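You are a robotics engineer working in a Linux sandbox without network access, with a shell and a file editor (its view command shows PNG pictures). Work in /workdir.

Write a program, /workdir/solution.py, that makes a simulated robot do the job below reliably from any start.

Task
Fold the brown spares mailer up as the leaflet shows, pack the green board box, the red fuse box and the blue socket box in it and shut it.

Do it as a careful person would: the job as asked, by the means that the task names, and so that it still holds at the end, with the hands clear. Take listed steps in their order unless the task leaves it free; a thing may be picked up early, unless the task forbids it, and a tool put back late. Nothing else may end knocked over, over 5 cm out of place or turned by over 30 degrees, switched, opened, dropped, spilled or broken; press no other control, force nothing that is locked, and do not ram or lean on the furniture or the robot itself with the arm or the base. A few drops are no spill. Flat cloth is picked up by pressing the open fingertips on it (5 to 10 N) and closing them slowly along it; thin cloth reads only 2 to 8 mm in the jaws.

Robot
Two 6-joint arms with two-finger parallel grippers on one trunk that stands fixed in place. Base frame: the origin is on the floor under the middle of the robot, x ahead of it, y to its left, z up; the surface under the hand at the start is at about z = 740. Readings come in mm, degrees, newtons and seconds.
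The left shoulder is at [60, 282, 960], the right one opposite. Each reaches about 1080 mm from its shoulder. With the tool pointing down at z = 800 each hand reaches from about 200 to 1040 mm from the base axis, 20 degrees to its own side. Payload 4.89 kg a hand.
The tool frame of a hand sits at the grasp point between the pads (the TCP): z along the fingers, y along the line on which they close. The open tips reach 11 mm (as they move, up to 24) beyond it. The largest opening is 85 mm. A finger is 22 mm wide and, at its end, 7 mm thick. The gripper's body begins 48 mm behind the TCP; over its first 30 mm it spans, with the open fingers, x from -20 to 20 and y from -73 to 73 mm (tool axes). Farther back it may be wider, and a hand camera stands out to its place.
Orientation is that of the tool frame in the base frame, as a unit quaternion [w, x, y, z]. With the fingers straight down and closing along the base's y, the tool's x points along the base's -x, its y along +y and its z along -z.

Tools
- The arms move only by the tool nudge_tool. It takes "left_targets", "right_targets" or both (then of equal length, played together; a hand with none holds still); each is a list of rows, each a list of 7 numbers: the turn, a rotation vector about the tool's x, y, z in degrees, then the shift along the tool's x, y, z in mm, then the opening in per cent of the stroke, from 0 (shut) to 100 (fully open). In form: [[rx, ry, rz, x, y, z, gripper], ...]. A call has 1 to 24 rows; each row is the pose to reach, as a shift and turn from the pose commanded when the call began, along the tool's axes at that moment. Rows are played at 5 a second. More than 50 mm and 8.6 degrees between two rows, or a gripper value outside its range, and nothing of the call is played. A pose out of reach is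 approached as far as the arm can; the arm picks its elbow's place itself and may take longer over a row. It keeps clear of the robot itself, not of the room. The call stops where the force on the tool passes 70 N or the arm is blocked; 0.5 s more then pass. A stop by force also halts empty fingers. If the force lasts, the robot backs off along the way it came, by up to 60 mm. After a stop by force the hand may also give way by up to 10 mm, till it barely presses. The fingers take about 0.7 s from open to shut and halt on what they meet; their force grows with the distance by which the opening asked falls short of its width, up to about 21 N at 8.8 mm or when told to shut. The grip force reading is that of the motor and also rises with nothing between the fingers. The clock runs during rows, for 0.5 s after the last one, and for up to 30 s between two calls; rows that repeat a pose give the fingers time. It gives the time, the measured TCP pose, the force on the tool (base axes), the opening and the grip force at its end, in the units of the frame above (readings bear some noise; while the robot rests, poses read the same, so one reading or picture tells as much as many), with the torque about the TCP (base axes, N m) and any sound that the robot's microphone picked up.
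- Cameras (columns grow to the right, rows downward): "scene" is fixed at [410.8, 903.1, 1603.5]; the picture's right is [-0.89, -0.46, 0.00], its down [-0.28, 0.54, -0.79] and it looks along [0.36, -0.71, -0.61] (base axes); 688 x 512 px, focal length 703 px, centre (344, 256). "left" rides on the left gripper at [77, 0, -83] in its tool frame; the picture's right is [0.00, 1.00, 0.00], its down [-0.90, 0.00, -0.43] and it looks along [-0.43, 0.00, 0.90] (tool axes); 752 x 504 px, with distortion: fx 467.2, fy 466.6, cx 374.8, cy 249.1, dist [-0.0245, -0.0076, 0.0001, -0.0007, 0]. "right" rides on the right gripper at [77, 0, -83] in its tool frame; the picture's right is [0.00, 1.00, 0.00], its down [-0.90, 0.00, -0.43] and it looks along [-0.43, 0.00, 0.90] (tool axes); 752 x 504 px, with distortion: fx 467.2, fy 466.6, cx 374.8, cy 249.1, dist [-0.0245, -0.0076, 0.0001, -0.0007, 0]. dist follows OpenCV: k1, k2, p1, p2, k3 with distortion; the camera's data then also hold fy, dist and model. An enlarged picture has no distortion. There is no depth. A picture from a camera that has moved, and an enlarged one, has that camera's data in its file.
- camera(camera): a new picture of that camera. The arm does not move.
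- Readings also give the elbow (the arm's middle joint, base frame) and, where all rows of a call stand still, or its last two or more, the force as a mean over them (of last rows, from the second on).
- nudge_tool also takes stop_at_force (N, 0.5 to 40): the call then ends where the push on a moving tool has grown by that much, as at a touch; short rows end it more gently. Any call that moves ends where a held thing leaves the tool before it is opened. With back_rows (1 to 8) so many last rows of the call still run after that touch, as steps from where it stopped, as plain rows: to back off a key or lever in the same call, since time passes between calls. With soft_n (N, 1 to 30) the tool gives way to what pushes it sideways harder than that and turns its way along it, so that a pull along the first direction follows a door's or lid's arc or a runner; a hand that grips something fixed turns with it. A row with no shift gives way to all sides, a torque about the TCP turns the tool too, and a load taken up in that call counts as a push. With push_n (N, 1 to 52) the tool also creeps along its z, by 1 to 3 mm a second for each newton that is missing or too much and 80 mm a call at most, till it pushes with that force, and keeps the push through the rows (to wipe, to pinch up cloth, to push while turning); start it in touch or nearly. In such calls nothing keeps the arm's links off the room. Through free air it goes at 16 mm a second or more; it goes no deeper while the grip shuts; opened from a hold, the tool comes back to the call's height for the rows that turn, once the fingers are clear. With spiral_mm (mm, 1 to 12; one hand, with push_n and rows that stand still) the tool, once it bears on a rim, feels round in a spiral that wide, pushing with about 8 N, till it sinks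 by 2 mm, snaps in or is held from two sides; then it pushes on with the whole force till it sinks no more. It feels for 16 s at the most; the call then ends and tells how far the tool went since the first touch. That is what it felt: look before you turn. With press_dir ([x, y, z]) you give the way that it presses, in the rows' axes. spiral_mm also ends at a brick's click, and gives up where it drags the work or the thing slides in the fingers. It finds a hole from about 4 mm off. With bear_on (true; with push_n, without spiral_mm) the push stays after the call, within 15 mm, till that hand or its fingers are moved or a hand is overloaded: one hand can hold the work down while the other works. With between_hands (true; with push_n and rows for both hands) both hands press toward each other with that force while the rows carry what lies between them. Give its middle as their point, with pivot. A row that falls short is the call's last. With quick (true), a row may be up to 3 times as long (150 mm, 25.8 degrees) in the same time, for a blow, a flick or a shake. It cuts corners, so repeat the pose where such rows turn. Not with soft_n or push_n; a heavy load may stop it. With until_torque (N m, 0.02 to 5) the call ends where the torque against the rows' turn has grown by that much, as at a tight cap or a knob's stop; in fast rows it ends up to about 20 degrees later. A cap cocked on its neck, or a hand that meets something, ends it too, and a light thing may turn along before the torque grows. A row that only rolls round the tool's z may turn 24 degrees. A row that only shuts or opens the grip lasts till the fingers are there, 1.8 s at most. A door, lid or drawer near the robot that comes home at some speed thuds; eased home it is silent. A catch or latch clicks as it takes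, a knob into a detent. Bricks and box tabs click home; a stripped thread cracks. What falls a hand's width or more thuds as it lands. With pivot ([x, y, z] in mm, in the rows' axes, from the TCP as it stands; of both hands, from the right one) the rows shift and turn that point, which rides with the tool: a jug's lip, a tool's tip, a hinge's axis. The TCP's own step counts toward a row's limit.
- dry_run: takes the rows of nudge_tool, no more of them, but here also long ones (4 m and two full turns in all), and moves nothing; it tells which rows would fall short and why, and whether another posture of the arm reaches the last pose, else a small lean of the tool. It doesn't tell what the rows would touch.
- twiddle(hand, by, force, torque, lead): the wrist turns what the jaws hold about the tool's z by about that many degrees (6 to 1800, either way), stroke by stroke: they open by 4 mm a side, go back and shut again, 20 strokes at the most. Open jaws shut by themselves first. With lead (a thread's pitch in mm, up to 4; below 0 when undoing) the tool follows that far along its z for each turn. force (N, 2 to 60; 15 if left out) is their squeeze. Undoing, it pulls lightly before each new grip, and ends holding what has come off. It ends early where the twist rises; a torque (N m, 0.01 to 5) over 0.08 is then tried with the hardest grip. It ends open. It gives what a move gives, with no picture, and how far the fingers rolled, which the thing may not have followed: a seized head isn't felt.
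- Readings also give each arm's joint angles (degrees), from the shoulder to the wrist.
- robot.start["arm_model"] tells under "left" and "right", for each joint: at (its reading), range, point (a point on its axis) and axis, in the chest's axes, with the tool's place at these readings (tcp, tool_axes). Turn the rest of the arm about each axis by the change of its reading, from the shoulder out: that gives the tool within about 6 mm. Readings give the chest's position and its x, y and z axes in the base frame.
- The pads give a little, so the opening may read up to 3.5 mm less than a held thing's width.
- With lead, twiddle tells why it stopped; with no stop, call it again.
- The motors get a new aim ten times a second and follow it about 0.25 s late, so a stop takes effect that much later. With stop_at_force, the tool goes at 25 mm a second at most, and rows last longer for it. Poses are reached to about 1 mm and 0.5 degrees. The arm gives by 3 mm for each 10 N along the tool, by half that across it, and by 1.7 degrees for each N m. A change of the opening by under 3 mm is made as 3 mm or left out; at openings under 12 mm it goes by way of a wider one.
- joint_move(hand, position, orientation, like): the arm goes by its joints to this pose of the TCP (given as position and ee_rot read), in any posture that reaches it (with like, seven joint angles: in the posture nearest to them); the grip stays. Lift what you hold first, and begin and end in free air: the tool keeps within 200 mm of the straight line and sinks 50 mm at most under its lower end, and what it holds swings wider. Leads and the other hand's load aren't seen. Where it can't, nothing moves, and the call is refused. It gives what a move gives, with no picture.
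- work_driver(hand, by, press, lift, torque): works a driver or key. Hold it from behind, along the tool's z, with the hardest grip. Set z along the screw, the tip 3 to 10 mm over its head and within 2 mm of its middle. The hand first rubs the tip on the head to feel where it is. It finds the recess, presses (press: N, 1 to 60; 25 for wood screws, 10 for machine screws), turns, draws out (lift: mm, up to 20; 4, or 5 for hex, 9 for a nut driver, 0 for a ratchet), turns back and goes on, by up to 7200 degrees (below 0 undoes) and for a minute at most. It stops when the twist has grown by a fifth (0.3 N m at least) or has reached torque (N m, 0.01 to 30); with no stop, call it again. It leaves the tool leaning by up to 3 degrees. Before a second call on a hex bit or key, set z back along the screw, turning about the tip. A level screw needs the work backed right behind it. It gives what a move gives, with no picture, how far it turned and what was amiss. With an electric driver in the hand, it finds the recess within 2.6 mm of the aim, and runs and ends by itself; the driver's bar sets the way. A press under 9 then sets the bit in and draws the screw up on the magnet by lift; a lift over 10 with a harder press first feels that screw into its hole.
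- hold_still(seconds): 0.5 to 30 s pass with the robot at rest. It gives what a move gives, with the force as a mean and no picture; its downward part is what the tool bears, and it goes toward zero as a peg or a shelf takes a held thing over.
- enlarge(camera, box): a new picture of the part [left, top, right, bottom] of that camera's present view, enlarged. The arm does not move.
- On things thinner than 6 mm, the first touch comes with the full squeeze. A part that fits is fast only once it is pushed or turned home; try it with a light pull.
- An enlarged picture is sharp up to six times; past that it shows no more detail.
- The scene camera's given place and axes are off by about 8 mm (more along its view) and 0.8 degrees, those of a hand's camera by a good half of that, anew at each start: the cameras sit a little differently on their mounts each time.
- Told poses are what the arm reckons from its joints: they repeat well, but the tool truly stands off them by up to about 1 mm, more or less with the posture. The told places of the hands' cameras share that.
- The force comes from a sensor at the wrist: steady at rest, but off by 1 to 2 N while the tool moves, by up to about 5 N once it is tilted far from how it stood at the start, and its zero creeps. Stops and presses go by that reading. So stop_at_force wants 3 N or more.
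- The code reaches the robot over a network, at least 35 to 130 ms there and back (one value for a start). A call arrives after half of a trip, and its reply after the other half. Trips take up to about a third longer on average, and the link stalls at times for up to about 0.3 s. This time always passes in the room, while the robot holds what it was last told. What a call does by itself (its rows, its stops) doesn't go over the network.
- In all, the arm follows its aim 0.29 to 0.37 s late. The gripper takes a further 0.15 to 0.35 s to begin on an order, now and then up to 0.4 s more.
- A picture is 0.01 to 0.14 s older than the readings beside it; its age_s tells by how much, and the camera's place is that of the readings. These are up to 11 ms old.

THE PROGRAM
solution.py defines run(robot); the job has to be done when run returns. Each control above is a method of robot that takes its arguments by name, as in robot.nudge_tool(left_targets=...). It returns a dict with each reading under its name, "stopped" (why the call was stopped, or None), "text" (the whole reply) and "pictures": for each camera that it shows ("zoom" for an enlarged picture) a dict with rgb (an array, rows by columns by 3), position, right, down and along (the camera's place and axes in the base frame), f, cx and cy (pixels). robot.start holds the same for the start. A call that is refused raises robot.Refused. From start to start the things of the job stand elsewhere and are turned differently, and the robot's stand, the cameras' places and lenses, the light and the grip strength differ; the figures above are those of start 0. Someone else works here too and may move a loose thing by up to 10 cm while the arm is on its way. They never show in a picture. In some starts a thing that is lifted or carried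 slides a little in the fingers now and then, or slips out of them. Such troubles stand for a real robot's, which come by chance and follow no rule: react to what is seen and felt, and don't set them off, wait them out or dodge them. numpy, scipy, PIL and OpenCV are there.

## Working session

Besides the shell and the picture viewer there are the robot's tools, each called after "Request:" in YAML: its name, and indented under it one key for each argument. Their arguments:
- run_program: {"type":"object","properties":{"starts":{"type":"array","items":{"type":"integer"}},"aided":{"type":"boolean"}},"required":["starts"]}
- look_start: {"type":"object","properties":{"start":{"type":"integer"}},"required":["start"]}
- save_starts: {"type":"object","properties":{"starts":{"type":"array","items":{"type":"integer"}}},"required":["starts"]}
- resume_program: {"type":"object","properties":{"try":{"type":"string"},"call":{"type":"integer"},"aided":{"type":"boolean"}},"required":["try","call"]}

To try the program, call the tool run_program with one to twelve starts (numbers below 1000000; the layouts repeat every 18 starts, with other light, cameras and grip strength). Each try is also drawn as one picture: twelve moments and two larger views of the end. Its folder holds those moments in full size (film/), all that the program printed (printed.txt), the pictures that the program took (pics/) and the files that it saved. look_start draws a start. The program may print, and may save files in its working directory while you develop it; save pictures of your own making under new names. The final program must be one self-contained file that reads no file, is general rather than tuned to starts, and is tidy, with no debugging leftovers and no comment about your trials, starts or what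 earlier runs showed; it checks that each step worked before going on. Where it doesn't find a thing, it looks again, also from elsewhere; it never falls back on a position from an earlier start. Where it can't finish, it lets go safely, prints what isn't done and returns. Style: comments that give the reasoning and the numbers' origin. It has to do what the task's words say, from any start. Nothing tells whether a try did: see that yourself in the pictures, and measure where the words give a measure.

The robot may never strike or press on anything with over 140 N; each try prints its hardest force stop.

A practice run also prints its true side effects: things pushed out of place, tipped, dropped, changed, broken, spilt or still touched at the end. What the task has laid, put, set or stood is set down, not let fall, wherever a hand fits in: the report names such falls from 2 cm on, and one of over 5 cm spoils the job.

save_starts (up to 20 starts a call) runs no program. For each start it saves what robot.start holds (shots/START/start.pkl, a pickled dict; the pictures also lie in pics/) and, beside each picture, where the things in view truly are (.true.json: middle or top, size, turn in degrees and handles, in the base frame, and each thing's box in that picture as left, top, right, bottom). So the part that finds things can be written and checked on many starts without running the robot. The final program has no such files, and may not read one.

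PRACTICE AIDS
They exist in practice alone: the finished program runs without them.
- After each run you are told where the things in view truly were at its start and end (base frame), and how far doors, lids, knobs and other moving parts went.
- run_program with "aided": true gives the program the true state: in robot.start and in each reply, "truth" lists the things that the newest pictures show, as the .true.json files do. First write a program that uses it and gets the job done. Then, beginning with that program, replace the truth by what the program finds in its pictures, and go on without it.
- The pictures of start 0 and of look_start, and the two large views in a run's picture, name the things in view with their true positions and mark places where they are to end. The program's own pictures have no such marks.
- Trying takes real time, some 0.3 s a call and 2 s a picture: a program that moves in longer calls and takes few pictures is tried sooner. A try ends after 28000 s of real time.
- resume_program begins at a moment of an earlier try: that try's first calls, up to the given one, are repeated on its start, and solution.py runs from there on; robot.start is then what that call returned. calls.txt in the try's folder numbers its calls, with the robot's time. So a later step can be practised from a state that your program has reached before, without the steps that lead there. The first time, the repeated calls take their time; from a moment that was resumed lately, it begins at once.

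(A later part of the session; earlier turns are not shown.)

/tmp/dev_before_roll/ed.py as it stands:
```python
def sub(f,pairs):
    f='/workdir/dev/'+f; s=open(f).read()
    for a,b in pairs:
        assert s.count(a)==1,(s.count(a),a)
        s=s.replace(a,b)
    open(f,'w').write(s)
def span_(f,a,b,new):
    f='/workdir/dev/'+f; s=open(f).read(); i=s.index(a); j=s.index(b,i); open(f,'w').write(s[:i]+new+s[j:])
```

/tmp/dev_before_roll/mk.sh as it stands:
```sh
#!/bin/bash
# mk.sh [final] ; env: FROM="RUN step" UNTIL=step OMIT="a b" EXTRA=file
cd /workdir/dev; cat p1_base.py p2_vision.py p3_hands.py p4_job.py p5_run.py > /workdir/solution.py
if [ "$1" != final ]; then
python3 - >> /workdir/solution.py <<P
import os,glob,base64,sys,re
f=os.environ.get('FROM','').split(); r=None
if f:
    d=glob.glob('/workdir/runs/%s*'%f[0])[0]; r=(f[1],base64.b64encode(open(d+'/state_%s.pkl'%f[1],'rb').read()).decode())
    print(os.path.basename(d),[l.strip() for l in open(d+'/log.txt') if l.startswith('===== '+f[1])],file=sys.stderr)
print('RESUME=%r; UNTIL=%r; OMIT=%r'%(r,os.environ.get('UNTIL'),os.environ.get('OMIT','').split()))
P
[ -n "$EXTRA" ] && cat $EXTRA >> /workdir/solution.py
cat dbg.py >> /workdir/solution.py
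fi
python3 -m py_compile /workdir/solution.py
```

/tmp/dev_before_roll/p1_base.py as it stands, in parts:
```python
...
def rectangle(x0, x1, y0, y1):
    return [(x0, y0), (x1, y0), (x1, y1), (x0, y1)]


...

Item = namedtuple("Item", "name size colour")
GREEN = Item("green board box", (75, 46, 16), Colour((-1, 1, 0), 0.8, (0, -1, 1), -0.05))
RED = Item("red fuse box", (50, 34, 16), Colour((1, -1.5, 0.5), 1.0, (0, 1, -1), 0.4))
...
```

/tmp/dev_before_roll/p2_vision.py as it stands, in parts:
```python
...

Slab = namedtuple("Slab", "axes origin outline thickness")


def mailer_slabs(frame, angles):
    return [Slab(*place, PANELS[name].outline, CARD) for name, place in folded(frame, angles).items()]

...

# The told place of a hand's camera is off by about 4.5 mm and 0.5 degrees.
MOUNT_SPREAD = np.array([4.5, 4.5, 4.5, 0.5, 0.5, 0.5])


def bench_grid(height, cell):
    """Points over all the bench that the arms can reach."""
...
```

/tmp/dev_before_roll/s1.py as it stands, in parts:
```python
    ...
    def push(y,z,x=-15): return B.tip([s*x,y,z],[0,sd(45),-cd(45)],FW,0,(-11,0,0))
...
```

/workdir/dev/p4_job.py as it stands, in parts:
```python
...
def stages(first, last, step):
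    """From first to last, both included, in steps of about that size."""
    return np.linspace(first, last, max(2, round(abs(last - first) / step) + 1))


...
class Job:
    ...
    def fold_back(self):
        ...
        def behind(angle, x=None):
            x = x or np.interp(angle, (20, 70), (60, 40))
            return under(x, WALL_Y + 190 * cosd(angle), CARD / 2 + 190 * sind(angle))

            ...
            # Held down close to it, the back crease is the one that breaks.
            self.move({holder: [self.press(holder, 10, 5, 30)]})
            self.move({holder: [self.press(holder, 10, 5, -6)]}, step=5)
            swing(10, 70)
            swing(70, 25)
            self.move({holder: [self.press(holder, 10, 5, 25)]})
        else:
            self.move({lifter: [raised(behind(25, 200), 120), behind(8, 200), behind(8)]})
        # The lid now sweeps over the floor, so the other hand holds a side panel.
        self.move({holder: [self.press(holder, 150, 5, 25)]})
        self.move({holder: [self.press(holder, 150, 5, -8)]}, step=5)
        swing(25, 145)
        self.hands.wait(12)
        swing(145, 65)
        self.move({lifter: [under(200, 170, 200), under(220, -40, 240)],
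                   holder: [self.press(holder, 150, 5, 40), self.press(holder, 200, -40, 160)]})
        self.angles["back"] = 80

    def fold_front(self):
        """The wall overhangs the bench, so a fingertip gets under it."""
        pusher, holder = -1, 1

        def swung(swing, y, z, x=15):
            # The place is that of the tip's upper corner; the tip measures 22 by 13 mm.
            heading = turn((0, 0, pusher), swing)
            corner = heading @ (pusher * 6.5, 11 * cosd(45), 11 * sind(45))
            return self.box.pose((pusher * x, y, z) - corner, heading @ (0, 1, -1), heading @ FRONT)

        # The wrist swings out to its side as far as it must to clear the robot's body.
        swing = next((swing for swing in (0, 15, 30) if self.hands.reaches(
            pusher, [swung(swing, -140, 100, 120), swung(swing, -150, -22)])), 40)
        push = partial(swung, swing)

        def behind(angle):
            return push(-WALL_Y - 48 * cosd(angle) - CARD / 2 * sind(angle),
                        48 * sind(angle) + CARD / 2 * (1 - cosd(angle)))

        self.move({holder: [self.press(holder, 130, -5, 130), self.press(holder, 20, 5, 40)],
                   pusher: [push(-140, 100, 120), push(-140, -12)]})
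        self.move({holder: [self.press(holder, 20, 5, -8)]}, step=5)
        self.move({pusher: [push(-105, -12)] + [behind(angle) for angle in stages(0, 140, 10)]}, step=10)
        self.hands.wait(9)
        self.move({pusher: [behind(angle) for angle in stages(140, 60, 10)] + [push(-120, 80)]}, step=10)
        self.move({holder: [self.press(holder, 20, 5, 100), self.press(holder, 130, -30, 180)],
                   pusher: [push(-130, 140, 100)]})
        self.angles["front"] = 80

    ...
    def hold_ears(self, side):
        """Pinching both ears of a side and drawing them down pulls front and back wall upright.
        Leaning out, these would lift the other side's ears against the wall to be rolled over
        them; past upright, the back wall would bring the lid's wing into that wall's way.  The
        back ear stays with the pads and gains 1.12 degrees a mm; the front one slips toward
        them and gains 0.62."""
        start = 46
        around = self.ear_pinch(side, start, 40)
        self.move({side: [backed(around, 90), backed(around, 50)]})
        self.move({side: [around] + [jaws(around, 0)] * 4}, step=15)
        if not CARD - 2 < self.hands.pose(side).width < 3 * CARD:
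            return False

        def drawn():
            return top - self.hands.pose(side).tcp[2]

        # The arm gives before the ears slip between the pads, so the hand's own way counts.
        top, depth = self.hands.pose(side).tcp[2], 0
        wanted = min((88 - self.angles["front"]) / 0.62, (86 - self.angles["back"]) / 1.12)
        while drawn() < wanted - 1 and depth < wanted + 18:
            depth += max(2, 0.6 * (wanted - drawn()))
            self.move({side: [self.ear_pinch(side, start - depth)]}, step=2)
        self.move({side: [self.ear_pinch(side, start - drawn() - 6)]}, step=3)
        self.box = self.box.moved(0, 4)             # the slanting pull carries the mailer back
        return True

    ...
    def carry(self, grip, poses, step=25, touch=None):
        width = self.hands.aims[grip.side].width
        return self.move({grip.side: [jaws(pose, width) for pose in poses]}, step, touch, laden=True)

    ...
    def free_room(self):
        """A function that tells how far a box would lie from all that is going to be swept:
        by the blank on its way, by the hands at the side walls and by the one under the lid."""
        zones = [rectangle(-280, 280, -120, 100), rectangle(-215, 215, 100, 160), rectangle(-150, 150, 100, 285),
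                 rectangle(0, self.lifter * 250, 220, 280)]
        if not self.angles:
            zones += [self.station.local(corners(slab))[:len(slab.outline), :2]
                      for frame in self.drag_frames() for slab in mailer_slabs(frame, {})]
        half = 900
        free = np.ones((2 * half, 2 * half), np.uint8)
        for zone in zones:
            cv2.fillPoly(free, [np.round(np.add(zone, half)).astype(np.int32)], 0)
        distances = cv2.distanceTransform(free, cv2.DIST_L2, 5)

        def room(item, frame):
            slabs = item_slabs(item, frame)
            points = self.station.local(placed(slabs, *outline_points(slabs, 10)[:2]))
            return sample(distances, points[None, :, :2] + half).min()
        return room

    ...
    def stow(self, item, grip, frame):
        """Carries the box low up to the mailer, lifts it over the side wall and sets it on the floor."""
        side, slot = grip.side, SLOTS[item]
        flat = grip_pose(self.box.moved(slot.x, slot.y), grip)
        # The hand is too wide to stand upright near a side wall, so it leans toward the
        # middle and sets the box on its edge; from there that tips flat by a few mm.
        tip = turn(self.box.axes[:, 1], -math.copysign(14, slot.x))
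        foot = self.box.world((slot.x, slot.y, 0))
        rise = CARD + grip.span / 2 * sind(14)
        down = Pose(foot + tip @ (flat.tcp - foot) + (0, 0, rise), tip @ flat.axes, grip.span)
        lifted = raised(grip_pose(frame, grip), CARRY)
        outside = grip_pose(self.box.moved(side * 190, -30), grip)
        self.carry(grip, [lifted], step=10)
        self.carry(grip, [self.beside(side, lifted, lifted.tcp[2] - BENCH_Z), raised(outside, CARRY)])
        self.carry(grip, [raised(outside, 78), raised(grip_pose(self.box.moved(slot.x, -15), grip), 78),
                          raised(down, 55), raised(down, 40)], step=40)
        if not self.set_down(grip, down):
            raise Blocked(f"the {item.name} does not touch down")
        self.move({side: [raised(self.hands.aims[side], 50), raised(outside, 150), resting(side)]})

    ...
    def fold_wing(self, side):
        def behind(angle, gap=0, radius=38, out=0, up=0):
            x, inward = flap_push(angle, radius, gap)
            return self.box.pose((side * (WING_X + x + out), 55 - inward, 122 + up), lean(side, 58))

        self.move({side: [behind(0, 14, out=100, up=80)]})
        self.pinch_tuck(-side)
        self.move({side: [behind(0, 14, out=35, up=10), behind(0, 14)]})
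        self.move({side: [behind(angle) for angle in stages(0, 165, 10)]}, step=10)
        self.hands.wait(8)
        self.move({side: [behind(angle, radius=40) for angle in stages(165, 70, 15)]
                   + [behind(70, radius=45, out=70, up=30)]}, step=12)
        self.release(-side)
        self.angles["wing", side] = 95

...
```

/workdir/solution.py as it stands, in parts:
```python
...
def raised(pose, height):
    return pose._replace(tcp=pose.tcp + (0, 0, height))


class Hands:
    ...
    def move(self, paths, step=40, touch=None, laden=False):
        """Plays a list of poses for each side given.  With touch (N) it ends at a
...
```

```bash
cd /workdir; for d in runs/063*; do echo $d; grep -E "close_on|set_down.*STOP|FAILED|crack|let_go" $d/log.txt | cut -c1-135; done
```

```text
runs/063_start13
 21 close_on:1095 |r -304 6 3 F0 0 0 w51.2 g0.0 | M -1 2 1 y0.5 t0|
 22 close_on:1095 |r -304 6 3 F0 0 0 w48.1 g0.2 | M -1 2 1 y0.5 t0|
 34 close_on:1095 |r -353 19 4 F0 -1 0 w54.3 g7.2 | M -1 2 1 y0.5 t0|
 35 close_on:1095 |r -353 19 4 F0 0 3 w54.3 g12.3 | M -1 2 1 y0.5 t0|
 37 set_down:1131 |r -465 17 4 F0 0 1 w54.3 g12.2 | M -1 2 1 y0.5 t0| B(-464 16 8 y86 t0)  STOP stopped in row 11 (right hand): the for
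105 close_on:1095 |l -407 281 9 F0 -2 0 w45.5 g7.7 | M 0 -1 2 y0.4 t0|
106 close_on:1095 |l -407 281 9 F0 -2 -1 w45.2 g12.6 | M 0 -1 2 y0.4 t0|
108 set_down:1131 |l -358 111 9 F0 -1 0 w45.2 g12.6 | M 0 -1 2 y0.4 t0| G(-356 104 7 y-78 t0)  STOP stopped in row 11 (left hand): the 
227 close_on:1095 |l -357 51 5 F1 -1 0 w45.5 g7.0 | M 0 -2 1 y0.4 t0|
228 close_on:1095 |l -357 51 5 F1 -2 3 w45.2 g12.5 | M 0 -2 1 y0.4 t0|
232 set_down:1131 |l -37 1 13 F1 -1 0 w45.2 g12.2 | M 0 -2 1 y0.4 t0| G(-35 -1 16 y-89 t13)  STOP stopped in row 16 (left hand): the fo
248 close_on:1095 |r 156 330 4 F1 -1 4 w49.7 g7.7 | M 1 -2 1 y0.3 t0|
249 close_on:1095 |r 156 330 4 F1 -1 5 w49.1 g12.1 | M 1 -2 1 y0.3 t0|
253 set_down:1131 |r 35 -25 13 F1 -1 1 w49.1 g12.7 | M 1 -2 1 y0.3 t0| R(34 -24 17 y0 t13)  STOP stopped in row 16 (right hand): the fo
269 close_on:1095 |r 238 292 6 F0 1 0 w54.9 g6.4 | M 1 -2 1 y0.5 t0|
270 close_on:1095 |r 238 292 6 F0 1 0 w54.3 g12.3 | M 1 -2 1 y0.5 t0|
274 set_down:1131 |r 35 22 15 F1 -1 1 w54.3 g12.4 | M 1 -2 1 y0.5 t0| B(34 19 17 y0 t13)  STOP stopped in row 16 (right hand): the forc
runs/063_start211
 21 close_on:1095 |r -303 6 4 F1 0 0 w54.4 g10.9 | M 1 1 1 y0.4 t0|
 23 set_down:1131 |r -471 30 3 F1 0 0 w54.4 g11.0 | M 1 1 1 y0.4 t0| B(-469 30 8 y85 t0)  STOP stopped in row 11 (right hand): the forc
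111 close_on:1095 |l -400 283 10 F0 0 2 w45.2 g13.0 | M -2 0 2 y0.3 t0|
113 set_down:1131 |l -351 111 10 F0 1 0 w45.2 g13.5 | M -2 0 2 y0.3 t0| G(-350 105 8 y-78 t0)  STOP stopped in row 11 (left hand): the 
234 close_on:1095 |l -349 51 6 F0 0 0 w45.2 g13.5 | M -1 -1 1 y0.7 t0| G(-349 49 8 y-78 t0) 
238 set_down:1131 |l -37 0 14 F-1 1 0 w45.2 g13.6 | M -1 -1 1 y0.7 t0| G(-37 -1 16 y89 t14)  STOP stopped in row 16 (left hand): the fo
254 close_on:1095 |r 161 334 5 F0 0 4 w49.2 g13.3 | M -1 -1 1 y0.8 t0|
258 set_down:1131 |r 36 -25 13 F-2 0 1 w49.2 g13.8 | M -1 -1 1 y0.8 t0| R(35 -24 17 y0 t14)  STOP stopped in row 16 (right hand): the f
274 close_on:1095 |r 257 286 6 F0 0 0 w54.0 g13.4 | M -1 -0 1 y0.7 t0|
278 set_down:1131 |r 34 23 15 F-1 0 1 w54.0 g12.8 | M -1 -0 1 y0.7 t0| B(33 21 17 y0 t14)  STOP stopped in row 16 (right hand): the for
runs/063_start29
 21 close_on:1095 |r 88 -165 4 F0 0 0 w30.4 g0.0 | M -1 0 1 y0.2 t0|
 22 close_on:1095 |r 88 -165 4 F0 0 0 w27.3 g0.1 | M -1 0 1 y0.2 t0|
 34 close_on:1095 |r 7 -155 4 F0 0 0 w33.6 g13.1 | M -1 0 1 y0.2 t0|
 36 set_down:1131 |r 40 -236 4 F0 0 1 w33.6 g13.2 | M -1 0 1 y0.2 t0| R(40 -235 8 y14 t0)  STOP stopped in row 11 (right hand): the for
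 97 close_on:1095 |l -338 430 8 F0 0 3 w73.8 g12.4 | M 0 -0 2 y0.4 t0|
 99 let_go:601 |l -345 335 173 F0 1 0 w85.0 g0.0 | M 0 -0 2 y0.4 t0|
112 close_on:1095 |l -339 412 8 F0 0 0 w73.8 g11.3 | M 0 -0 2 y0.4 t0|
114 set_down:1131 |l -340 291 8 F1 0 2 w73.8 g12.0 | M 0 -0 2 y0.4 t0| G(-340 286 8 y-11 t0)  STOP stopped in row 11 (left hand): the f
234 close_on:1095 |l -343 230 5 F-1 0 0 w45.1 g12.0 | M -1 -0 1 y0.4 t0|
238 set_down:1131 |l -37 1 13 F-1 0 1 w45.1 g11.8 | M -1 -0 1 y0.4 t0| G(-35 0 16 y-89 t14)  STOP stopped in row 16 (left hand): the fo
254 close_on:1095 |r 259 175 4 F0 0 1 w49.3 g14.4 | M -1 0 1 y-0.0 t0|
258 set_down:1131 |r 35 -25 12 F0 0 1 w49.3 g14.7 | M -1 0 1 y-0.0 t0| R(34 -24 17 y0 t14)  STOP stopped in row 16 (right hand): the fo
274 close_on:1095 |r 357 288 7 F-1 0 0 w54.2 g12.2 | M -0 -0 1 y0.3 t0|
278 set_down:1131 |r 35 22 16 F0 0 1 w54.2 g12.5 | M -0 -0 1 y0.3 t0| B(33 20 17 y0 t14)  STOP stopped in row 16 (right hand): the forc
```

```bash
cd /workdir; awk '$1>=96 && $1<=100' runs/063_start29/log.txt | cut -c1-260; echo; grep -n -B3 -A1 "left the tool" runs/042_start29/log.txt | grep -E "pick|park|stow" | cut -c1-220; grep -E "pick|park" runs/042_start29/log.txt | head -20 | cut -c1-150
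```

```text
 96 pick:1113 |l -339 428 12 F0 0 0 w85.0 g0.0 | M 0 -0 2 y0.4 t0|
 97 close_on:1095 |l -338 430 8 F0 0 3 w73.8 g12.4 | M 0 -0 2 y0.4 t0|
 98 park:1200 |l -339 365 33 F0 1 0 w71.8 g0.1 | M 0 -0 2 y0.4 t0| G(-338 406 8 y-11 t0)  STOP stopped in row 7 (left hand): the held thing left the tool; the comman
 99 let_go:601 |l -345 335 173 F0 1 0 w85.0 g0.0 | M 0 -0 2 y0.4 t0|
100 survey_views:686 |l -339 97 330 F-1 0 0 w85.0 g0.0|r 342 101 330 F0 0 0 w85.0 g0.1 | M 0 -0 2 y0.4 t0|

 13 pick:1066 |l -237 437 290 F0 -1 1 w85|r -276 -362 290 F0 1 0 w85 | M -1 0 1 y0.2 t0|
 14 pick:1067 |r 90 -167 126 F0 1 0 w85 | M -1 0 1 y0.2 t0|
 16 pick:1073 |r 88 -165 41 F0 0 1 w50 | M -1 0 1 y0.2 t0|
 17 pick:1074 |r 88 -165 6 F-1 0 0 w50 | M -1 0 1 y0.2 t0|
 18 pick:1075 |r 88 -165 4 F0 0 1 w32 | M -1 0 1 y0.2 t0|
 19 park:1134 |r 90 -219 30 F0 1 0 w32 | M -1 0 1 y0.2 t0| R(90 -218 35 y14 t0) 
 22 park:1139 |r -276 -362 289 F0 0 0 w85 | M -1 0 1 y0.2 t0|
 63 pick:1066 |l -403 -68 290 F0 0 0 w85|r 397 -90 290 F-1 0 0 w85 | M -1 -0 1 y0.4 t0|
 64 pick:1067 |l -335 408 115 F0 1 1 w85 | M -1 -0 1 y0.4 t0|
 66 pick:1073 |l -329 430 45 F1 0 1 w85 | M -1 -0 1 y0.4 t0|
 67 pick:1074 |l -326 442 12 F0 0 -1 w85 | M -1 -0 1 y0.4 t0|
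 68 pick:1075 |l -326 443 9 F0 1 2 w70 | M -1 -0 1 y0.4 t0|
 69 park:1134 |l -333 304 33 F1 1 -1 w70 | M -1 -0 1 y0.4 t0| G(-334 298 33 y-13 t0) 
 72 park:1139 |l -400 -68 289 F-1 0 0 w84 | M -1 -0 1 y0.4 t0|
181 pick:1066 |l -399 -140 290 F0 0 0 w85|r 402 -131 288 F-1 0 0 w85 | M -0 -1 1 y0.5 t0|
182 pick:1067 |l -332 228 126 F0 0 0 w85 | M -0 -1 1 y0.5 t0|
184 pick:1073 |l -343 229 43 F0 0 0 w62 | M -0 -1 1 y0.5 t0|
185 pick:1074 |l -346 230 8 F-1 0 0 w62 | M -0 -1 1 y0.5 t0|
186 pick:1075 |l -347 230 5 F-1 -1 1 w42 | M -0 -1 1 y0.5 t0|
202 pick:1066 |l -398 -140 291 F-1 0 0 w85|r 401 -131 290 F0 0 1 w85 | M -0 -0 1 y0.6 t0|
```

```bash
cd /workdir; python3 - <<'P'
exec(open('/workdir/dev/ed.py').read())
sub('p4_job.py',[
('''over
        them; past upright, the back wall would bring the lid's wing into that wall's way.  The
        back ear stays with the pads and gains 1.12 degrees a mm; the front one slips toward
        them and gains 0.62."""''','''over
        them; past upright, the back wall would bring the lid's wing into that wall's way.  The
        back ear stays with the pads, 51 mm from its wall's crease, and so gains 1.12 degrees
        a mm; the front one slips toward them and gains a good half of that."""'''),
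('''        self.move({pusher: [push(-105, -12)] + [behind''','''        # 140 degrees is as far as the wall goes before its ears meet the side panels.
        self.move({pusher: [push(-105, -12)] + [behind'''),
('''        # The lid now sweeps over the floor, so the other hand holds a side panel.
''','''        # The lid now sweeps over the floor, so the other hand holds a side panel.  At 145
        # degrees the ears lie on the side panels; from there the wall springs back to about 80.
'''),
('''        zones = [rectangle(-280, 280, -120, 100)''','''        # The flat blank (224 mm to each side, 276 to the back) with a finger's room round it.
        zones = [rectangle(-280, 280, -120, 100)'''),
('''        self.carry(grip, [raised(outside, 78), ''','''        # 78 mm lifts the box's foot 14 mm over the wall's top.
        self.carry(grip, [raised(outside, 78), '''),
('''        self.move({side: [behind(angle) for angle in stages(0, 165, 10)]}, step=10)
''','''        # Folded almost flat, the wing stays a little past square and so clears the side wall.
        self.move({side: [behind(angle) for angle in stages(0, 165, 10)]}, step=10)
'''),
])
sub('p1_base.py',[
('''Item = namedtuple("Item", "name size colour")
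''','''Item = namedtuple("Item", "name size colour")       # size: length, width and height as it lies
'''),
])
sub('p2_vision.py',[
('''# The told place of a hand's camera is off by about 4.5 mm and 0.5 degrees.
MOUNT_SPREAD = np.array([4.5, 4.5, 4.5, 0.5, 0.5, 0.5])


''',''),
('''Slab = namedtuple("Slab", "axes origin outline thickness")
''','''Slab = namedtuple("Slab", "axes origin outline thickness")

# By the robot's description, a hand camera's told place is off by about 4.5 mm and 0.5 degrees.
MOUNT_SPREAD = np.array([4.5, 4.5, 4.5, 0.5, 0.5, 0.5])
'''),
])
P
awk 'length>120 {print FILENAME": "FNR": "length}' dev/p*.py; dev/mk.sh final; python3 - <<'P'
import ast,re
src=open('/workdir/solution.py').read(); t=ast.parse(src)
names=[n.name for n in ast.walk(t) if isinstance(n,(ast.FunctionDef,ast.ClassDef))]
names+= [x.id for n in t.body if isinstance(n,ast.Assign) for x in ast.walk(n) if isinstance(x,ast.Name) and isinstance(x.ctx,ast.Store)]
names+= [a.asname or a.name for n in t.body if isinstance(n,(ast.Import,ast.ImportFrom)) for a in n.names]
print('unused:',[n for n in set(names) if len(re.findall(r'\b'+n+r'\b',src))<2])
P
cp solution.py dev/final_v2.py; wc -l solution.py
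```

```text
unused: ['run']
1437 solution.py
```

Request:
run_program:
  starts: [300,301,302,303,304,305,306,307,308,309,317,316]
  aided: false

```text
start 300: the program ran to its end; ended at 670 s after 295 calls; force stops 0; side effects: none; picture: runs/064_start300/film.png
truly, at the start (base frame, mm): brown spares mailer middle [714.0, 127.0, 741.0], turned -84.0 degrees; green board box middle [860.0, 342.0, 748.0], turned 48.0 degrees; brown spares mailer inside top [718.0, 128.0, 743.0], turned -84.0 degrees; red fuse box middle [985.0, -190.0, 748.0], turned -153.0 degrees; blue socket box middle [887.0, -124.0, 748.0], turned 87.0 degrees; brown spares mailer left inner wall middle [696.0, 318.0, 741.0], turned to 0.0 degrees (shut 90.0, open 0.0); brown spares mailer left wall top middle [699.0, 285.0, 741.0], turned to 0.0 degrees (shut 90.0, open 0.0); brown spares mailer left outer wall middle [702.0, 251.0, 741.0], turned to -0.0 degrees (shut 90.0, open 0.0); brown spares mailer left back ear middle [786.0, 249.0, 741.0], turned to 0.0 degrees (shut 90.0, open 0.0); brown spares mailer left front ear middle [621.0, 233.0, 741.0], turned to -0.0 degrees (shut 90.0, open 0.0); brown spares mailer left lid wing middle [871.0, 248.0, 741.0], turned to 0.0 degrees (shut 90.0, open 0.0); brown spares mailer back wall middle [799.0, 136.0, 741.0], turned to -0.0 degrees (shut 90.0, open 0.0); brown spares mailer front wall middle [631.0, 119.0, 741.0], turned to 0.0 degrees (shut 90.0, open 0.0); brown spares mailer lid middle [881.0, 144.0, 741.0], turned to -0.0 degrees (shut 90.0, open 0.0); brown spares mailer right front ear middle [643.0, 6.0, 741.0], turned to -0.0 degrees (shut 90.0, open 0.0); brown spares mailer right inner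 wall middle [733.0, -63.0, 741.0], turned to 0.0 degrees (shut 90.0, open 0.0)
truly, at the end (base frame, mm): brown spares mailer right wall top middle [660.0, -90.0, 803.0], turned to 80.7 degrees (shut 90.0, open 0.0); brown spares mailer left wall top middle [658.0, 90.0, 803.0], turned to 81.7 degrees (shut 90.0, open 0.0); brown spares mailer right lid wing middle [661.0, -80.0, 778.0], turned to 96.3 degrees (shut 90.0, open 0.0); brown spares mailer left lid wing middle [660.0, 79.0, 778.0], turned to 96.9 degrees (shut 90.0, open 0.0); brown spares mailer right outer wall middle [660.0, -93.0, 772.0], turned to 89.6 degrees (shut 90.0, open 0.0); brown spares mailer left outer wall middle [658.0, 94.0, 772.0], turned to 89.6 degrees (shut 90.0, open 0.0); brown spares mailer right inner wall middle [660.0, -86.0, 774.0], turned to 98.5 degrees (shut 90.0, open 0.0); brown spares mailer left inner wall middle [658.0, 86.0, 774.0], turned to 97.6 degrees (shut 90.0, open 0.0); brown spares mailer lid middle [659.0, 0.0, 800.0], turned to 91.3 degrees (shut 90.0, open 0.0); brown spares mailer front wall middle [605.0, 0.0, 772.0], turned to 89.2 degrees (shut 90.0, open 0.0); brown spares mailer tuck flap middle [608.0, 0.0, 771.0], turned to 88.3 degrees (shut 90.0, open 0.0); brown spares mailer back wall middle [712.0, 0.0, 772.0], turned to 91.2 degrees (shut 90.0, open 0.0)
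truly, parts that move: brown spares mailer left inner wall turns from 90 (shut) to 0 (open) degrees: 0 at the start, 0 to 107.5 on the way, 97.6 at the end; brown spares mailer left wall top turns from 90 (shut) to 0 (open) degrees: 0 at the start, 0 to 98 on the way, 81.7 at the end; brown spares mailer left outer wall turns from 90 (shut) to 0 (open) degrees: -0 at the start, -0 to 90.3 on the way, 89.6 at the end; brown spares mailer left back ear turns from 90 (shut) to 0 (open) degrees: 0 at the start, -1.2 to 142.1 on the way, 89.5 at the end; brown spares mailer left front ear turns from 90 (shut) to 0 (open) degrees: -0 at the start, -0.9 to 154.1 on the way, 89.5 at the end; brown spares mailer left lid wing turns from 90 (shut) to 0 (open) degrees: 0 at the start, 0 to 162.9 on the way, 96.9 at the end; brown spares mailer back wall turns from 90 (shut) to 0 (open) degrees: -0 at the start, -0.4 to 91.2 on the way, 91.2 at the end; brown spares mailer front wall turns from 90 (shut) to 0 (open) degrees: 0 at the start, -0.2 to 134.7 on the way, 89.2 at the end
The mailer is folded, packed and shut.

start 301: the program ran to its end; ended at 798 s after 340 calls; force stops 0; side effects: none; picture: runs/064_start301/film.png
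truly, at the start (base frame, mm): brown spares mailer middle [822.0, 150.0, 741.0], turned 69.0 degrees; green board box middle [1046.0, 227.0, 748.0], turned -34.0 degrees; brown spares mailer inside top [818.0, 151.0, 743.0], turned 69.0 degrees; red fuse box middle [726.0, -243.0, 748.0], turned -25.0 degrees; blue socket box middle [707.0, -130.0, 748.0], turned -26.0 degrees; brown spares mailer tuck flap middle [592.0, 240.0, 741.0], turned to -0.0 degrees (shut 90.0, open 0.0); brown spares mailer lid middle [666.0, 211.0, 741.0], turned to -0.0 degrees (shut 90.0, open 0.0); brown spares mailer left inner wall middle [753.0, -28.0, 741.0], turned to 0.0 degrees (shut 90.0, open 0.0); brown spares mailer right lid wing middle [704.0, 308.0, 741.0], turned to 0.0 degrees (shut 90.0, open 0.0); brown spares mailer left lid wing middle [628.0, 114.0, 741.0], turned to 0.0 degrees (shut 90.0, open 0.0); brown spares mailer left wall top middle [765.0, 3.0, 741.0], turned to 0.0 degrees (shut 90.0, open 0.0); brown spares mailer back wall middle [743.0, 181.0, 741.0], turned to -0.0 degrees (shut 90.0, open 0.0); brown spares mailer right back ear middle [786.0, 286.0, 741.0], turned to 0.0 degrees (shut 90.0, open 0.0); brown spares mailer left outer wall middle [777.0, 34.0, 741.0], turned to -0.0 degrees (shut 90.0, open 0.0); brown spares mailer left back ear middle [703.0, 74.0, 741.0], turned to 0.0 degrees (shut 90.0, open 0.0); brown spares mailer left front ear middle [858.0, 14.0, 741.0], turned to -0.0 degrees (shut 90.0, open 0.0)
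truly, at the end (base frame, mm): brown spares mailer left wall top middle [648.0, 149.0, 803.0], turned to 81.0 degrees (shut 90.0, open 0.0); brown spares mailer right wall top middle [648.0, -32.0, 803.0], turned to 82.2 degrees (shut 90.0, open 0.0); brown spares mailer left lid wing middle [649.0, 137.0, 778.0], turned to 98.0 degrees (shut 90.0, open 0.0); brown spares mailer right lid wing middle [649.0, -21.0, 778.0], turned to 96.9 degrees (shut 90.0, open 0.0); brown spares mailer left outer wall middle [648.0, 152.0, 772.0], turned to 89.6 degrees (shut 90.0, open 0.0); brown spares mailer right outer wall middle [648.0, -35.0, 772.0], turned to 89.6 degrees (shut 90.0, open 0.0); brown spares mailer left inner wall middle [648.0, 145.0, 774.0], turned to 98.2 degrees (shut 90.0, open 0.0); brown spares mailer right inner wall middle [648.0, -28.0, 773.0], turned to 97.1 degrees (shut 90.0, open 0.0); brown spares mailer lid middle [648.0, 59.0, 800.0], turned to 91.4 degrees (shut 90.0, open 0.0); brown spares mailer back wall middle [701.0, 59.0, 772.0], turned to 91.1 degrees (shut 90.0, open 0.0); brown spares mailer front wall middle [593.0, 59.0, 772.0], turned to 89.3 degrees (shut 90.0, open 0.0); brown spares mailer tuck flap middle [596.0, 59.0, 771.0], turned to 88.2 degrees (shut 90.0, open 0.0)
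truly, parts that move: brown spares mailer tuck flap turns from 90 (shut) to 0 (open) degrees: -0 at the start, -0 to 115.9 on the way, 88.2 at the end; brown spares mailer lid turns from 90 (shut) to 0 (open) degrees: -0 at the start, -0.8 to 91.4 on the way, 91.4 at the end; brown spares mailer left inner wall turns from 90 (shut) to 0 (open) degrees: 0 at the start, 0 to 108.5 on the way, 98.2 at the end; brown spares mailer right lid wing turns from 90 (shut) to 0 (open) degrees: 0 at the start, 0 to 163.2 on the way, 96.9 at the end; brown spares mailer left lid wing turns from 90 (shut) to 0 (open) degrees: 0 at the start, 0 to 164.8 on the way, 98 at the end; brown spares mailer left wall top turns from 90 (shut) to 0 (open) degrees: 0 at the start, -0.9 to 98.2 on the way, 81 at the end; brown spares mailer back wall turns from 90 (shut) to 0 (open) degrees: -0 at the start, -0.4 to 91.3 on the way, 91.1 at the end; brown spares mailer right back ear turns from 90 (shut) to 0 (open) degrees: 0 at the start, -1.2 to 142.2 on the way, 89.5 at the end
The mailer is folded, packed and shut.

start 302: the program ran to its end; ended at 630 s after 277 calls; force stops 0; side effects: none; picture: runs/064_start302/film.png
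truly, at the start (base frame, mm): brown spares mailer middle [753.0, 130.0, 741.0], turned -95.0 degrees; green board box middle [937.0, 347.0, 748.0], turned -73.0 degrees; brown spares mailer inside top [757.0, 129.0, 743.0], turned -95.0 degrees; red fuse box middle [829.0, -148.0, 748.0], turned -126.0 degrees; blue socket box middle [805.0, -242.0, 748.0], turned -31.0 degrees; brown spares mailer left front ear middle [680.0, 250.0, 741.0], turned to -0.0 degrees (shut 90.0, open 0.0); brown spares mailer right inner wall middle [735.0, -61.0, 741.0], turned to 0.0 degrees (shut 90.0, open 0.0); brown spares mailer front wall middle [669.0, 137.0, 741.0], turned to 0.0 degrees (shut 90.0, open 0.0); brown spares mailer left outer wall middle [764.0, 253.0, 741.0], turned to -0.0 degrees (shut 90.0, open 0.0); brown spares mailer left wall top middle [767.0, 287.0, 741.0], turned to 0.0 degrees (shut 90.0, open 0.0); brown spares mailer right wall top middle [738.0, -28.0, 741.0], turned to 0.0 degrees (shut 90.0, open 0.0); brown spares mailer right front ear middle [660.0, 24.0, 741.0], turned to -0.0 degrees (shut 90.0, open 0.0); brown spares mailer left inner wall middle [770.0, 320.0, 741.0], turned to 0.0 degrees (shut 90.0, open 0.0); brown spares mailer right outer wall middle [741.0, 6.0, 741.0], turned to -0.0 degrees (shut 90.0, open 0.0); brown spares mailer left back ear middle [846.0, 235.0, 741.0], turned to 0.0 degrees (shut 90.0, open 0.0)
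truly, at the end (base frame, mm): brown spares mailer left wall top middle [657.0, 95.0, 803.0], turned to 81.1 degrees (shut 90.0, open 0.0); brown spares mailer right wall top middle [656.0, -85.0, 803.0], turned to 81.5 degrees (shut 90.0, open 0.0); brown spares mailer left lid wing middle [658.0, 84.0, 778.0], turned to 98.0 degrees (shut 90.0, open 0.0); brown spares mailer left outer wall middle [657.0, 99.0, 772.0], turned to 89.6 degrees (shut 90.0, open 0.0); brown spares mailer right lid wing middle [657.0, -74.0, 778.0], turned to 96.4 degrees (shut 90.0, open 0.0); brown spares mailer left inner wall middle [657.0, 92.0, 774.0], turned to 98.1 degrees (shut 90.0, open 0.0); brown spares mailer right outer wall middle [656.0, -88.0, 772.0], turned to 89.6 degrees (shut 90.0, open 0.0); brown spares mailer right inner wall middle [656.0, -81.0, 774.0], turned to 97.7 degrees (shut 90.0, open 0.0); brown spares mailer lid middle [657.0, 5.0, 800.0], turned to 91.3 degrees (shut 90.0, open 0.0); brown spares mailer front wall middle [602.0, 6.0, 772.0], turned to 89.3 degrees (shut 90.0, open 0.0); brown spares mailer tuck flap middle [605.0, 6.0, 771.0], turned to 88.2 degrees (shut 90.0, open 0.0); brown spares mailer back wall middle [710.0, 5.0, 772.0], turned to 91.1 degrees (shut 90.0, open 0.0)
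truly, parts that move: brown spares mailer left front ear turns from 90 (shut) to 0 (open) degrees: -0 at the start, -0.4 to 153.6 on the way, 89.5 at the end; brown spares mailer right inner wall turns from 90 (shut) to 0 (open) degrees: 0 at the start, 0 to 108.3 on the way, 97.7 at the end; brown spares mailer front wall turns from 90 (shut) to 0 (open) degrees: 0 at the start, -0.1 to 134.4 on the way, 89.3 at the end; brown spares mailer left outer wall turns from 90 (shut) to 0 (open) degrees: -0 at the start, -0 to 90.3 on the way, 89.6 at the end; brown spares mailer left wall top turns from 90 (shut) to 0 (open) degrees: 0 at the start, 0 to 98.7 on the way, 81.1 at the end; brown spares mailer right wall top turns from 90 (shut) to 0 (open) degrees: 0 at the start, -0.7 to 98.8 on the way, 81.5 at the end; brown spares mailer right front ear turns from 90 (shut) to 0 (open) degrees: -0 at the start, -0.4 to 150.7 on the way, 89.5 at the end; brown spares mailer left inner wall turns from 90 (shut) to 0 (open) degrees: 0 at the start, 0 to 109.2 on the way, 98.1 at the end
The mailer is folded, packed and shut.

start 303: the program ran to its end; ended at 656 s after 288 calls; force stops 0; side effects: none; picture: runs/064_start303/film.png
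truly, at the start (base frame, mm): brown spares mailer middle [713.0, 37.0, 741.0], turned -60.0 degrees; green board box middle [823.0, 413.0, 748.0], turned -93.0 degrees; brown spares mailer inside top [716.0, 39.0, 743.0], turned -60.0 degrees; red fuse box middle [941.0, -184.0, 748.0], turned -113.0 degrees; blue socket box middle [774.0, -364.0, 748.0], turned 15.0 degrees; brown spares mailer left inner wall middle [618.0, 203.0, 741.0], turned to 0.0 degrees (shut 90.0, open 0.0); brown spares mailer left wall top middle [635.0, 174.0, 741.0], turned to 0.0 degrees (shut 90.0, open 0.0); brown spares mailer left outer wall middle [651.0, 145.0, 741.0], turned to -0.0 degrees (shut 90.0, open 0.0); brown spares mailer left front ear middle [584.0, 95.0, 741.0], turned to -0.0 degrees (shut 90.0, open 0.0); brown spares mailer left back ear middle [729.0, 177.0, 741.0], turned to 0.0 degrees (shut 90.0, open 0.0); brown spares mailer front wall middle [640.0, -4.0, 741.0], turned to 0.0 degrees (shut 90.0, open 0.0); brown spares mailer right front ear middle [697.0, -103.0, 741.0], turned to -0.0 degrees (shut 90.0, open 0.0); brown spares mailer right inner wall middle [808.0, -129.0, 741.0], turned to 0.0 degrees (shut 90.0, open 0.0); brown spares mailer left lid wing middle [807.0, 211.0, 741.0], turned to 0.0 degrees (shut 90.0, open 0.0); brown spares mailer back wall middle [787.0, 79.0, 741.0], turned to -0.0 degrees (shut 90.0, open 0.0); brown spares mailer right wall top middle [791.0, -100.0, 741.0], turned to 0.0 degrees (shut 90.0, open 0.0)
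truly, at the end (base frame, mm): brown spares mailer left wall top middle [657.0, 88.0, 803.0], turned to 81.7 degrees (shut 90.0, open 0.0); brown spares mailer right wall top middle [657.0, -93.0, 803.0], turned to 81.2 degrees (shut 90.0, open 0.0); brown spares mailer left lid wing middle [658.0, 77.0, 778.0], turned to 97.5 degrees (shut 90.0, open 0.0); brown spares mailer left outer wall middle [657.0, 91.0, 772.0], turned to 89.6 degrees (shut 90.0, open 0.0); brown spares mailer left inner wall middle [657.0, 84.0, 774.0], turned to 97.5 degrees (shut 90.0, open 0.0); brown spares mailer right lid wing middle [658.0, -82.0, 778.0], turned to 95.8 degrees (shut 90.0, open 0.0); brown spares mailer right outer wall middle [657.0, -96.0, 772.0], turned to 89.6 degrees (shut 90.0, open 0.0); brown spares mailer right inner wall middle [657.0, -89.0, 774.0], turned to 98.0 degrees (shut 90.0, open 0.0); brown spares mailer lid middle [657.0, -2.0, 800.0], turned to 91.3 degrees (shut 90.0, open 0.0); brown spares mailer front wall middle [602.0, -2.0, 772.0], turned to 89.2 degrees (shut 90.0, open 0.0); brown spares mailer tuck flap middle [605.0, -2.0, 771.0], turned to 88.3 degrees (shut 90.0, open 0.0); brown spares mailer back wall middle [710.0, -2.0, 772.0], turned to 91.2 degrees (shut 90.0, open 0.0)
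truly, parts that move: brown spares mailer left inner wall turns from 90 (shut) to 0 (open) degrees: 0 at the start, 0 to 108.6 on the way, 97.5 at the end; brown spares mailer left wall top turns from 90 (shut) to 0 (open) degrees: 0 at the start, 0 to 97.7 on the way, 81.7 at the end; brown spares mailer left outer wall turns from 90 (shut) to 0 (open) degrees: -0 at the start, -0 to 90.4 on the way, 89.6 at the end; brown spares mailer left front ear turns from 90 (shut) to 0 (open) degrees: -0 at the start, -0 to 151.3 on the way, 89.5 at the end; brown spares mailer left back ear turns from 90 (shut) to 0 (open) degrees: 0 at the start, -1.2 to 145.3 on the way, 89.5 at the end; brown spares mailer front wall turns from 90 (shut) to 0 (open) degrees: 0 at the start, -0.2 to 132.9 on the way, 89.2 at the end; brown spares mailer right front ear turns from 90 (shut) to 0 (open) degrees: -0 at the start, -0 to 152.4 on the way, 89.5 at the end; brown spares mailer right inner wall turns from 90 (shut) to 0 (open) degrees: 0 at the start, 0 to 107.5 on the way, 98 at the end
The mailer is folded, packed and shut.

start 304: the program ran to its end; ended at 689 s after 300 calls; force stops 0; side effects: none; picture: runs/064_start304/film.png
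truly, at the start (base frame, mm): brown spares mailer middle [757.0, 145.0, 741.0], turned -115.0 degrees; green board box middle [739.0, 387.0, 748.0], turned 112.0 degrees; brown spares mailer inside top [761.0, 143.0, 743.0], turned -115.0 degrees; red fuse box middle [979.0, -223.0, 748.0], turned 94.0 degrees; blue socket box middle [859.0, -360.0, 748.0], turned 12.0 degrees; brown spares mailer left front ear middle [730.0, 283.0, 741.0], turned to -0.0 degrees (shut 90.0, open 0.0); brown spares mailer front wall middle [681.0, 180.0, 741.0], turned to 0.0 degrees (shut 90.0, open 0.0); brown spares mailer right inner wall middle [676.0, -28.0, 741.0], turned to 0.0 degrees (shut 90.0, open 0.0); brown spares mailer left outer wall middle [810.0, 257.0, 741.0], turned to -0.0 degrees (shut 90.0, open 0.0); brown spares mailer left wall top middle [824.0, 288.0, 741.0], turned to 0.0 degrees (shut 90.0, open 0.0); brown spares mailer left inner wall middle [839.0, 318.0, 741.0], turned to 0.0 degrees (shut 90.0, open 0.0); brown spares mailer right wall top middle [690.0, 2.0, 741.0], turned to 0.0 degrees (shut 90.0, open 0.0); brown spares mailer right back ear middle [784.0, 6.0, 741.0], turned to 0.0 degrees (shut 90.0, open 0.0); brown spares mailer right lid wing middle [865.0, -21.0, 741.0], turned to 0.0 degrees (shut 90.0, open 0.0); brown spares mailer right outer wall middle [705.0, 32.0, 741.0], turned to -0.0 degrees (shut 90.0, open 0.0); brown spares mailer right front ear middle [634.0, 77.0, 741.0], turned to -0.0 degrees (shut 90.0, open 0.0)
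truly, at the end (base frame, mm): brown spares mailer right wall top middle [661.0, -90.0, 803.0], turned to 80.2 degrees (shut 90.0, open 0.0); brown spares mailer left wall top middle [658.0, 91.0, 803.0], turned to 81.9 degrees (shut 90.0, open 0.0); brown spares mailer right lid wing middle [662.0, -79.0, 778.0], turned to 96.9 degrees (shut 90.0, open 0.0); brown spares mailer left lid wing middle [660.0, 79.0, 778.0], turned to 97.9 degrees (shut 90.0, open 0.0); brown spares mailer right outer wall middle [661.0, -93.0, 772.0], turned to 89.6 degrees (shut 90.0, open 0.0); brown spares mailer left outer wall middle [658.0, 94.0, 772.0], turned to 89.6 degrees (shut 90.0, open 0.0); brown spares mailer right inner wall middle [661.0, -86.0, 774.0], turned to 99.0 degrees (shut 90.0, open 0.0); brown spares mailer left inner wall middle [659.0, 87.0, 773.0], turned to 97.4 degrees (shut 90.0, open 0.0); brown spares mailer lid middle [660.0, 0.0, 800.0], turned to 91.3 degrees (shut 90.0, open 0.0); brown spares mailer front wall middle [605.0, 0.0, 772.0], turned to 89.2 degrees (shut 90.0, open 0.0); brown spares mailer tuck flap middle [608.0, 0.0, 771.0], turned to 88.3 degrees (shut 90.0, open 0.0); brown spares mailer back wall middle [713.0, 1.0, 772.0], turned to 91.2 degrees (shut 90.0, open 0.0)
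truly, parts that move: brown spares mailer left front ear turns from 90 (shut) to 0 (open) degrees: -0 at the start, -2.2 to 152 on the way, 89.5 at the end; brown spares mailer front wall turns from 90 (shut) to 0 (open) degrees: 0 at the start, -0.1 to 135.5 on the way, 89.2 at the end; brown spares mailer right inner wall turns from 90 (shut) to 0 (open) degrees: 0 at the start, 0 to 108.1 on the way, 99 at the end; brown spares mailer left outer wall turns from 90 (shut) to 0 (open) degrees: -0 at the start, -0 to 90.4 on the way, 89.6 at the end; brown spares mailer left wall top turns from 90 (shut) to 0 (open) degrees: 0 at the start, 0 to 98.7 on the way, 81.9 at the end; brown spares mailer left inner wall turns from 90 (shut) to 0 (open) degrees: 0 at the start, 0 to 109.3 on the way, 97.4 at the end; brown spares mailer right wall top turns from 90 (shut) to 0 (open) degrees: 0 at the start, -0.5 to 98.7 on the way, 80.2 at the end; brown spares mailer right back ear turns from 90 (shut) to 0 (open) degrees: 0 at the start, -5.3 to 142.5 on the way, 89.5 at the end
The mailer is folded, packed and shut.

start 305: the program ran to its end; ended at 694 s after 303 calls; force stops 0; side effects: none; picture: runs/064_start305/film.png
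truly, at the start (base frame, mm): brown spares mailer middle [723.0, 54.0, 741.0], turned -92.0 degrees; green board box middle [813.0, 402.0, 748.0], turned 35.0 degrees; brown spares mailer inside top [727.0, 54.0, 743.0], turned -92.0 degrees; red fuse box middle [987.0, -73.0, 748.0], turned -172.0 degrees; blue socket box middle [1038.0, -139.0, 748.0], turned -175.0 degrees; brown spares mailer left inner wall middle [729.0, 245.0, 741.0], turned to 0.0 degrees (shut 90.0, open 0.0); brown spares mailer left wall top middle [728.0, 212.0, 741.0], turned to 0.0 degrees (shut 90.0, open 0.0); brown spares mailer left outer wall middle [727.0, 178.0, 741.0], turned to -0.0 degrees (shut 90.0, open 0.0); brown spares mailer left front ear middle [643.0, 171.0, 741.0], turned to -0.0 degrees (shut 90.0, open 0.0); brown spares mailer left back ear middle [809.0, 165.0, 741.0], turned to 0.0 degrees (shut 90.0, open 0.0); brown spares mailer front wall middle [639.0, 57.0, 741.0], turned to -0.0 degrees (shut 90.0, open 0.0); brown spares mailer left lid wing middle [894.0, 153.0, 741.0], turned to 0.0 degrees (shut 90.0, open 0.0); brown spares mailer right front ear middle [636.0, -57.0, 741.0], turned to -0.0 degrees (shut 90.0, open 0.0); brown spares mailer back wall middle [807.0, 52.0, 741.0], turned to -0.0 degrees (shut 90.0, open 0.0); brown spares mailer right inner wall middle [717.0, -137.0, 741.0], turned to 0.0 degrees (shut 90.0, open 0.0); brown spares mailer right wall top middle [718.0, -104.0, 741.0], turned to 0.0 degrees (shut 90.0, open 0.0)
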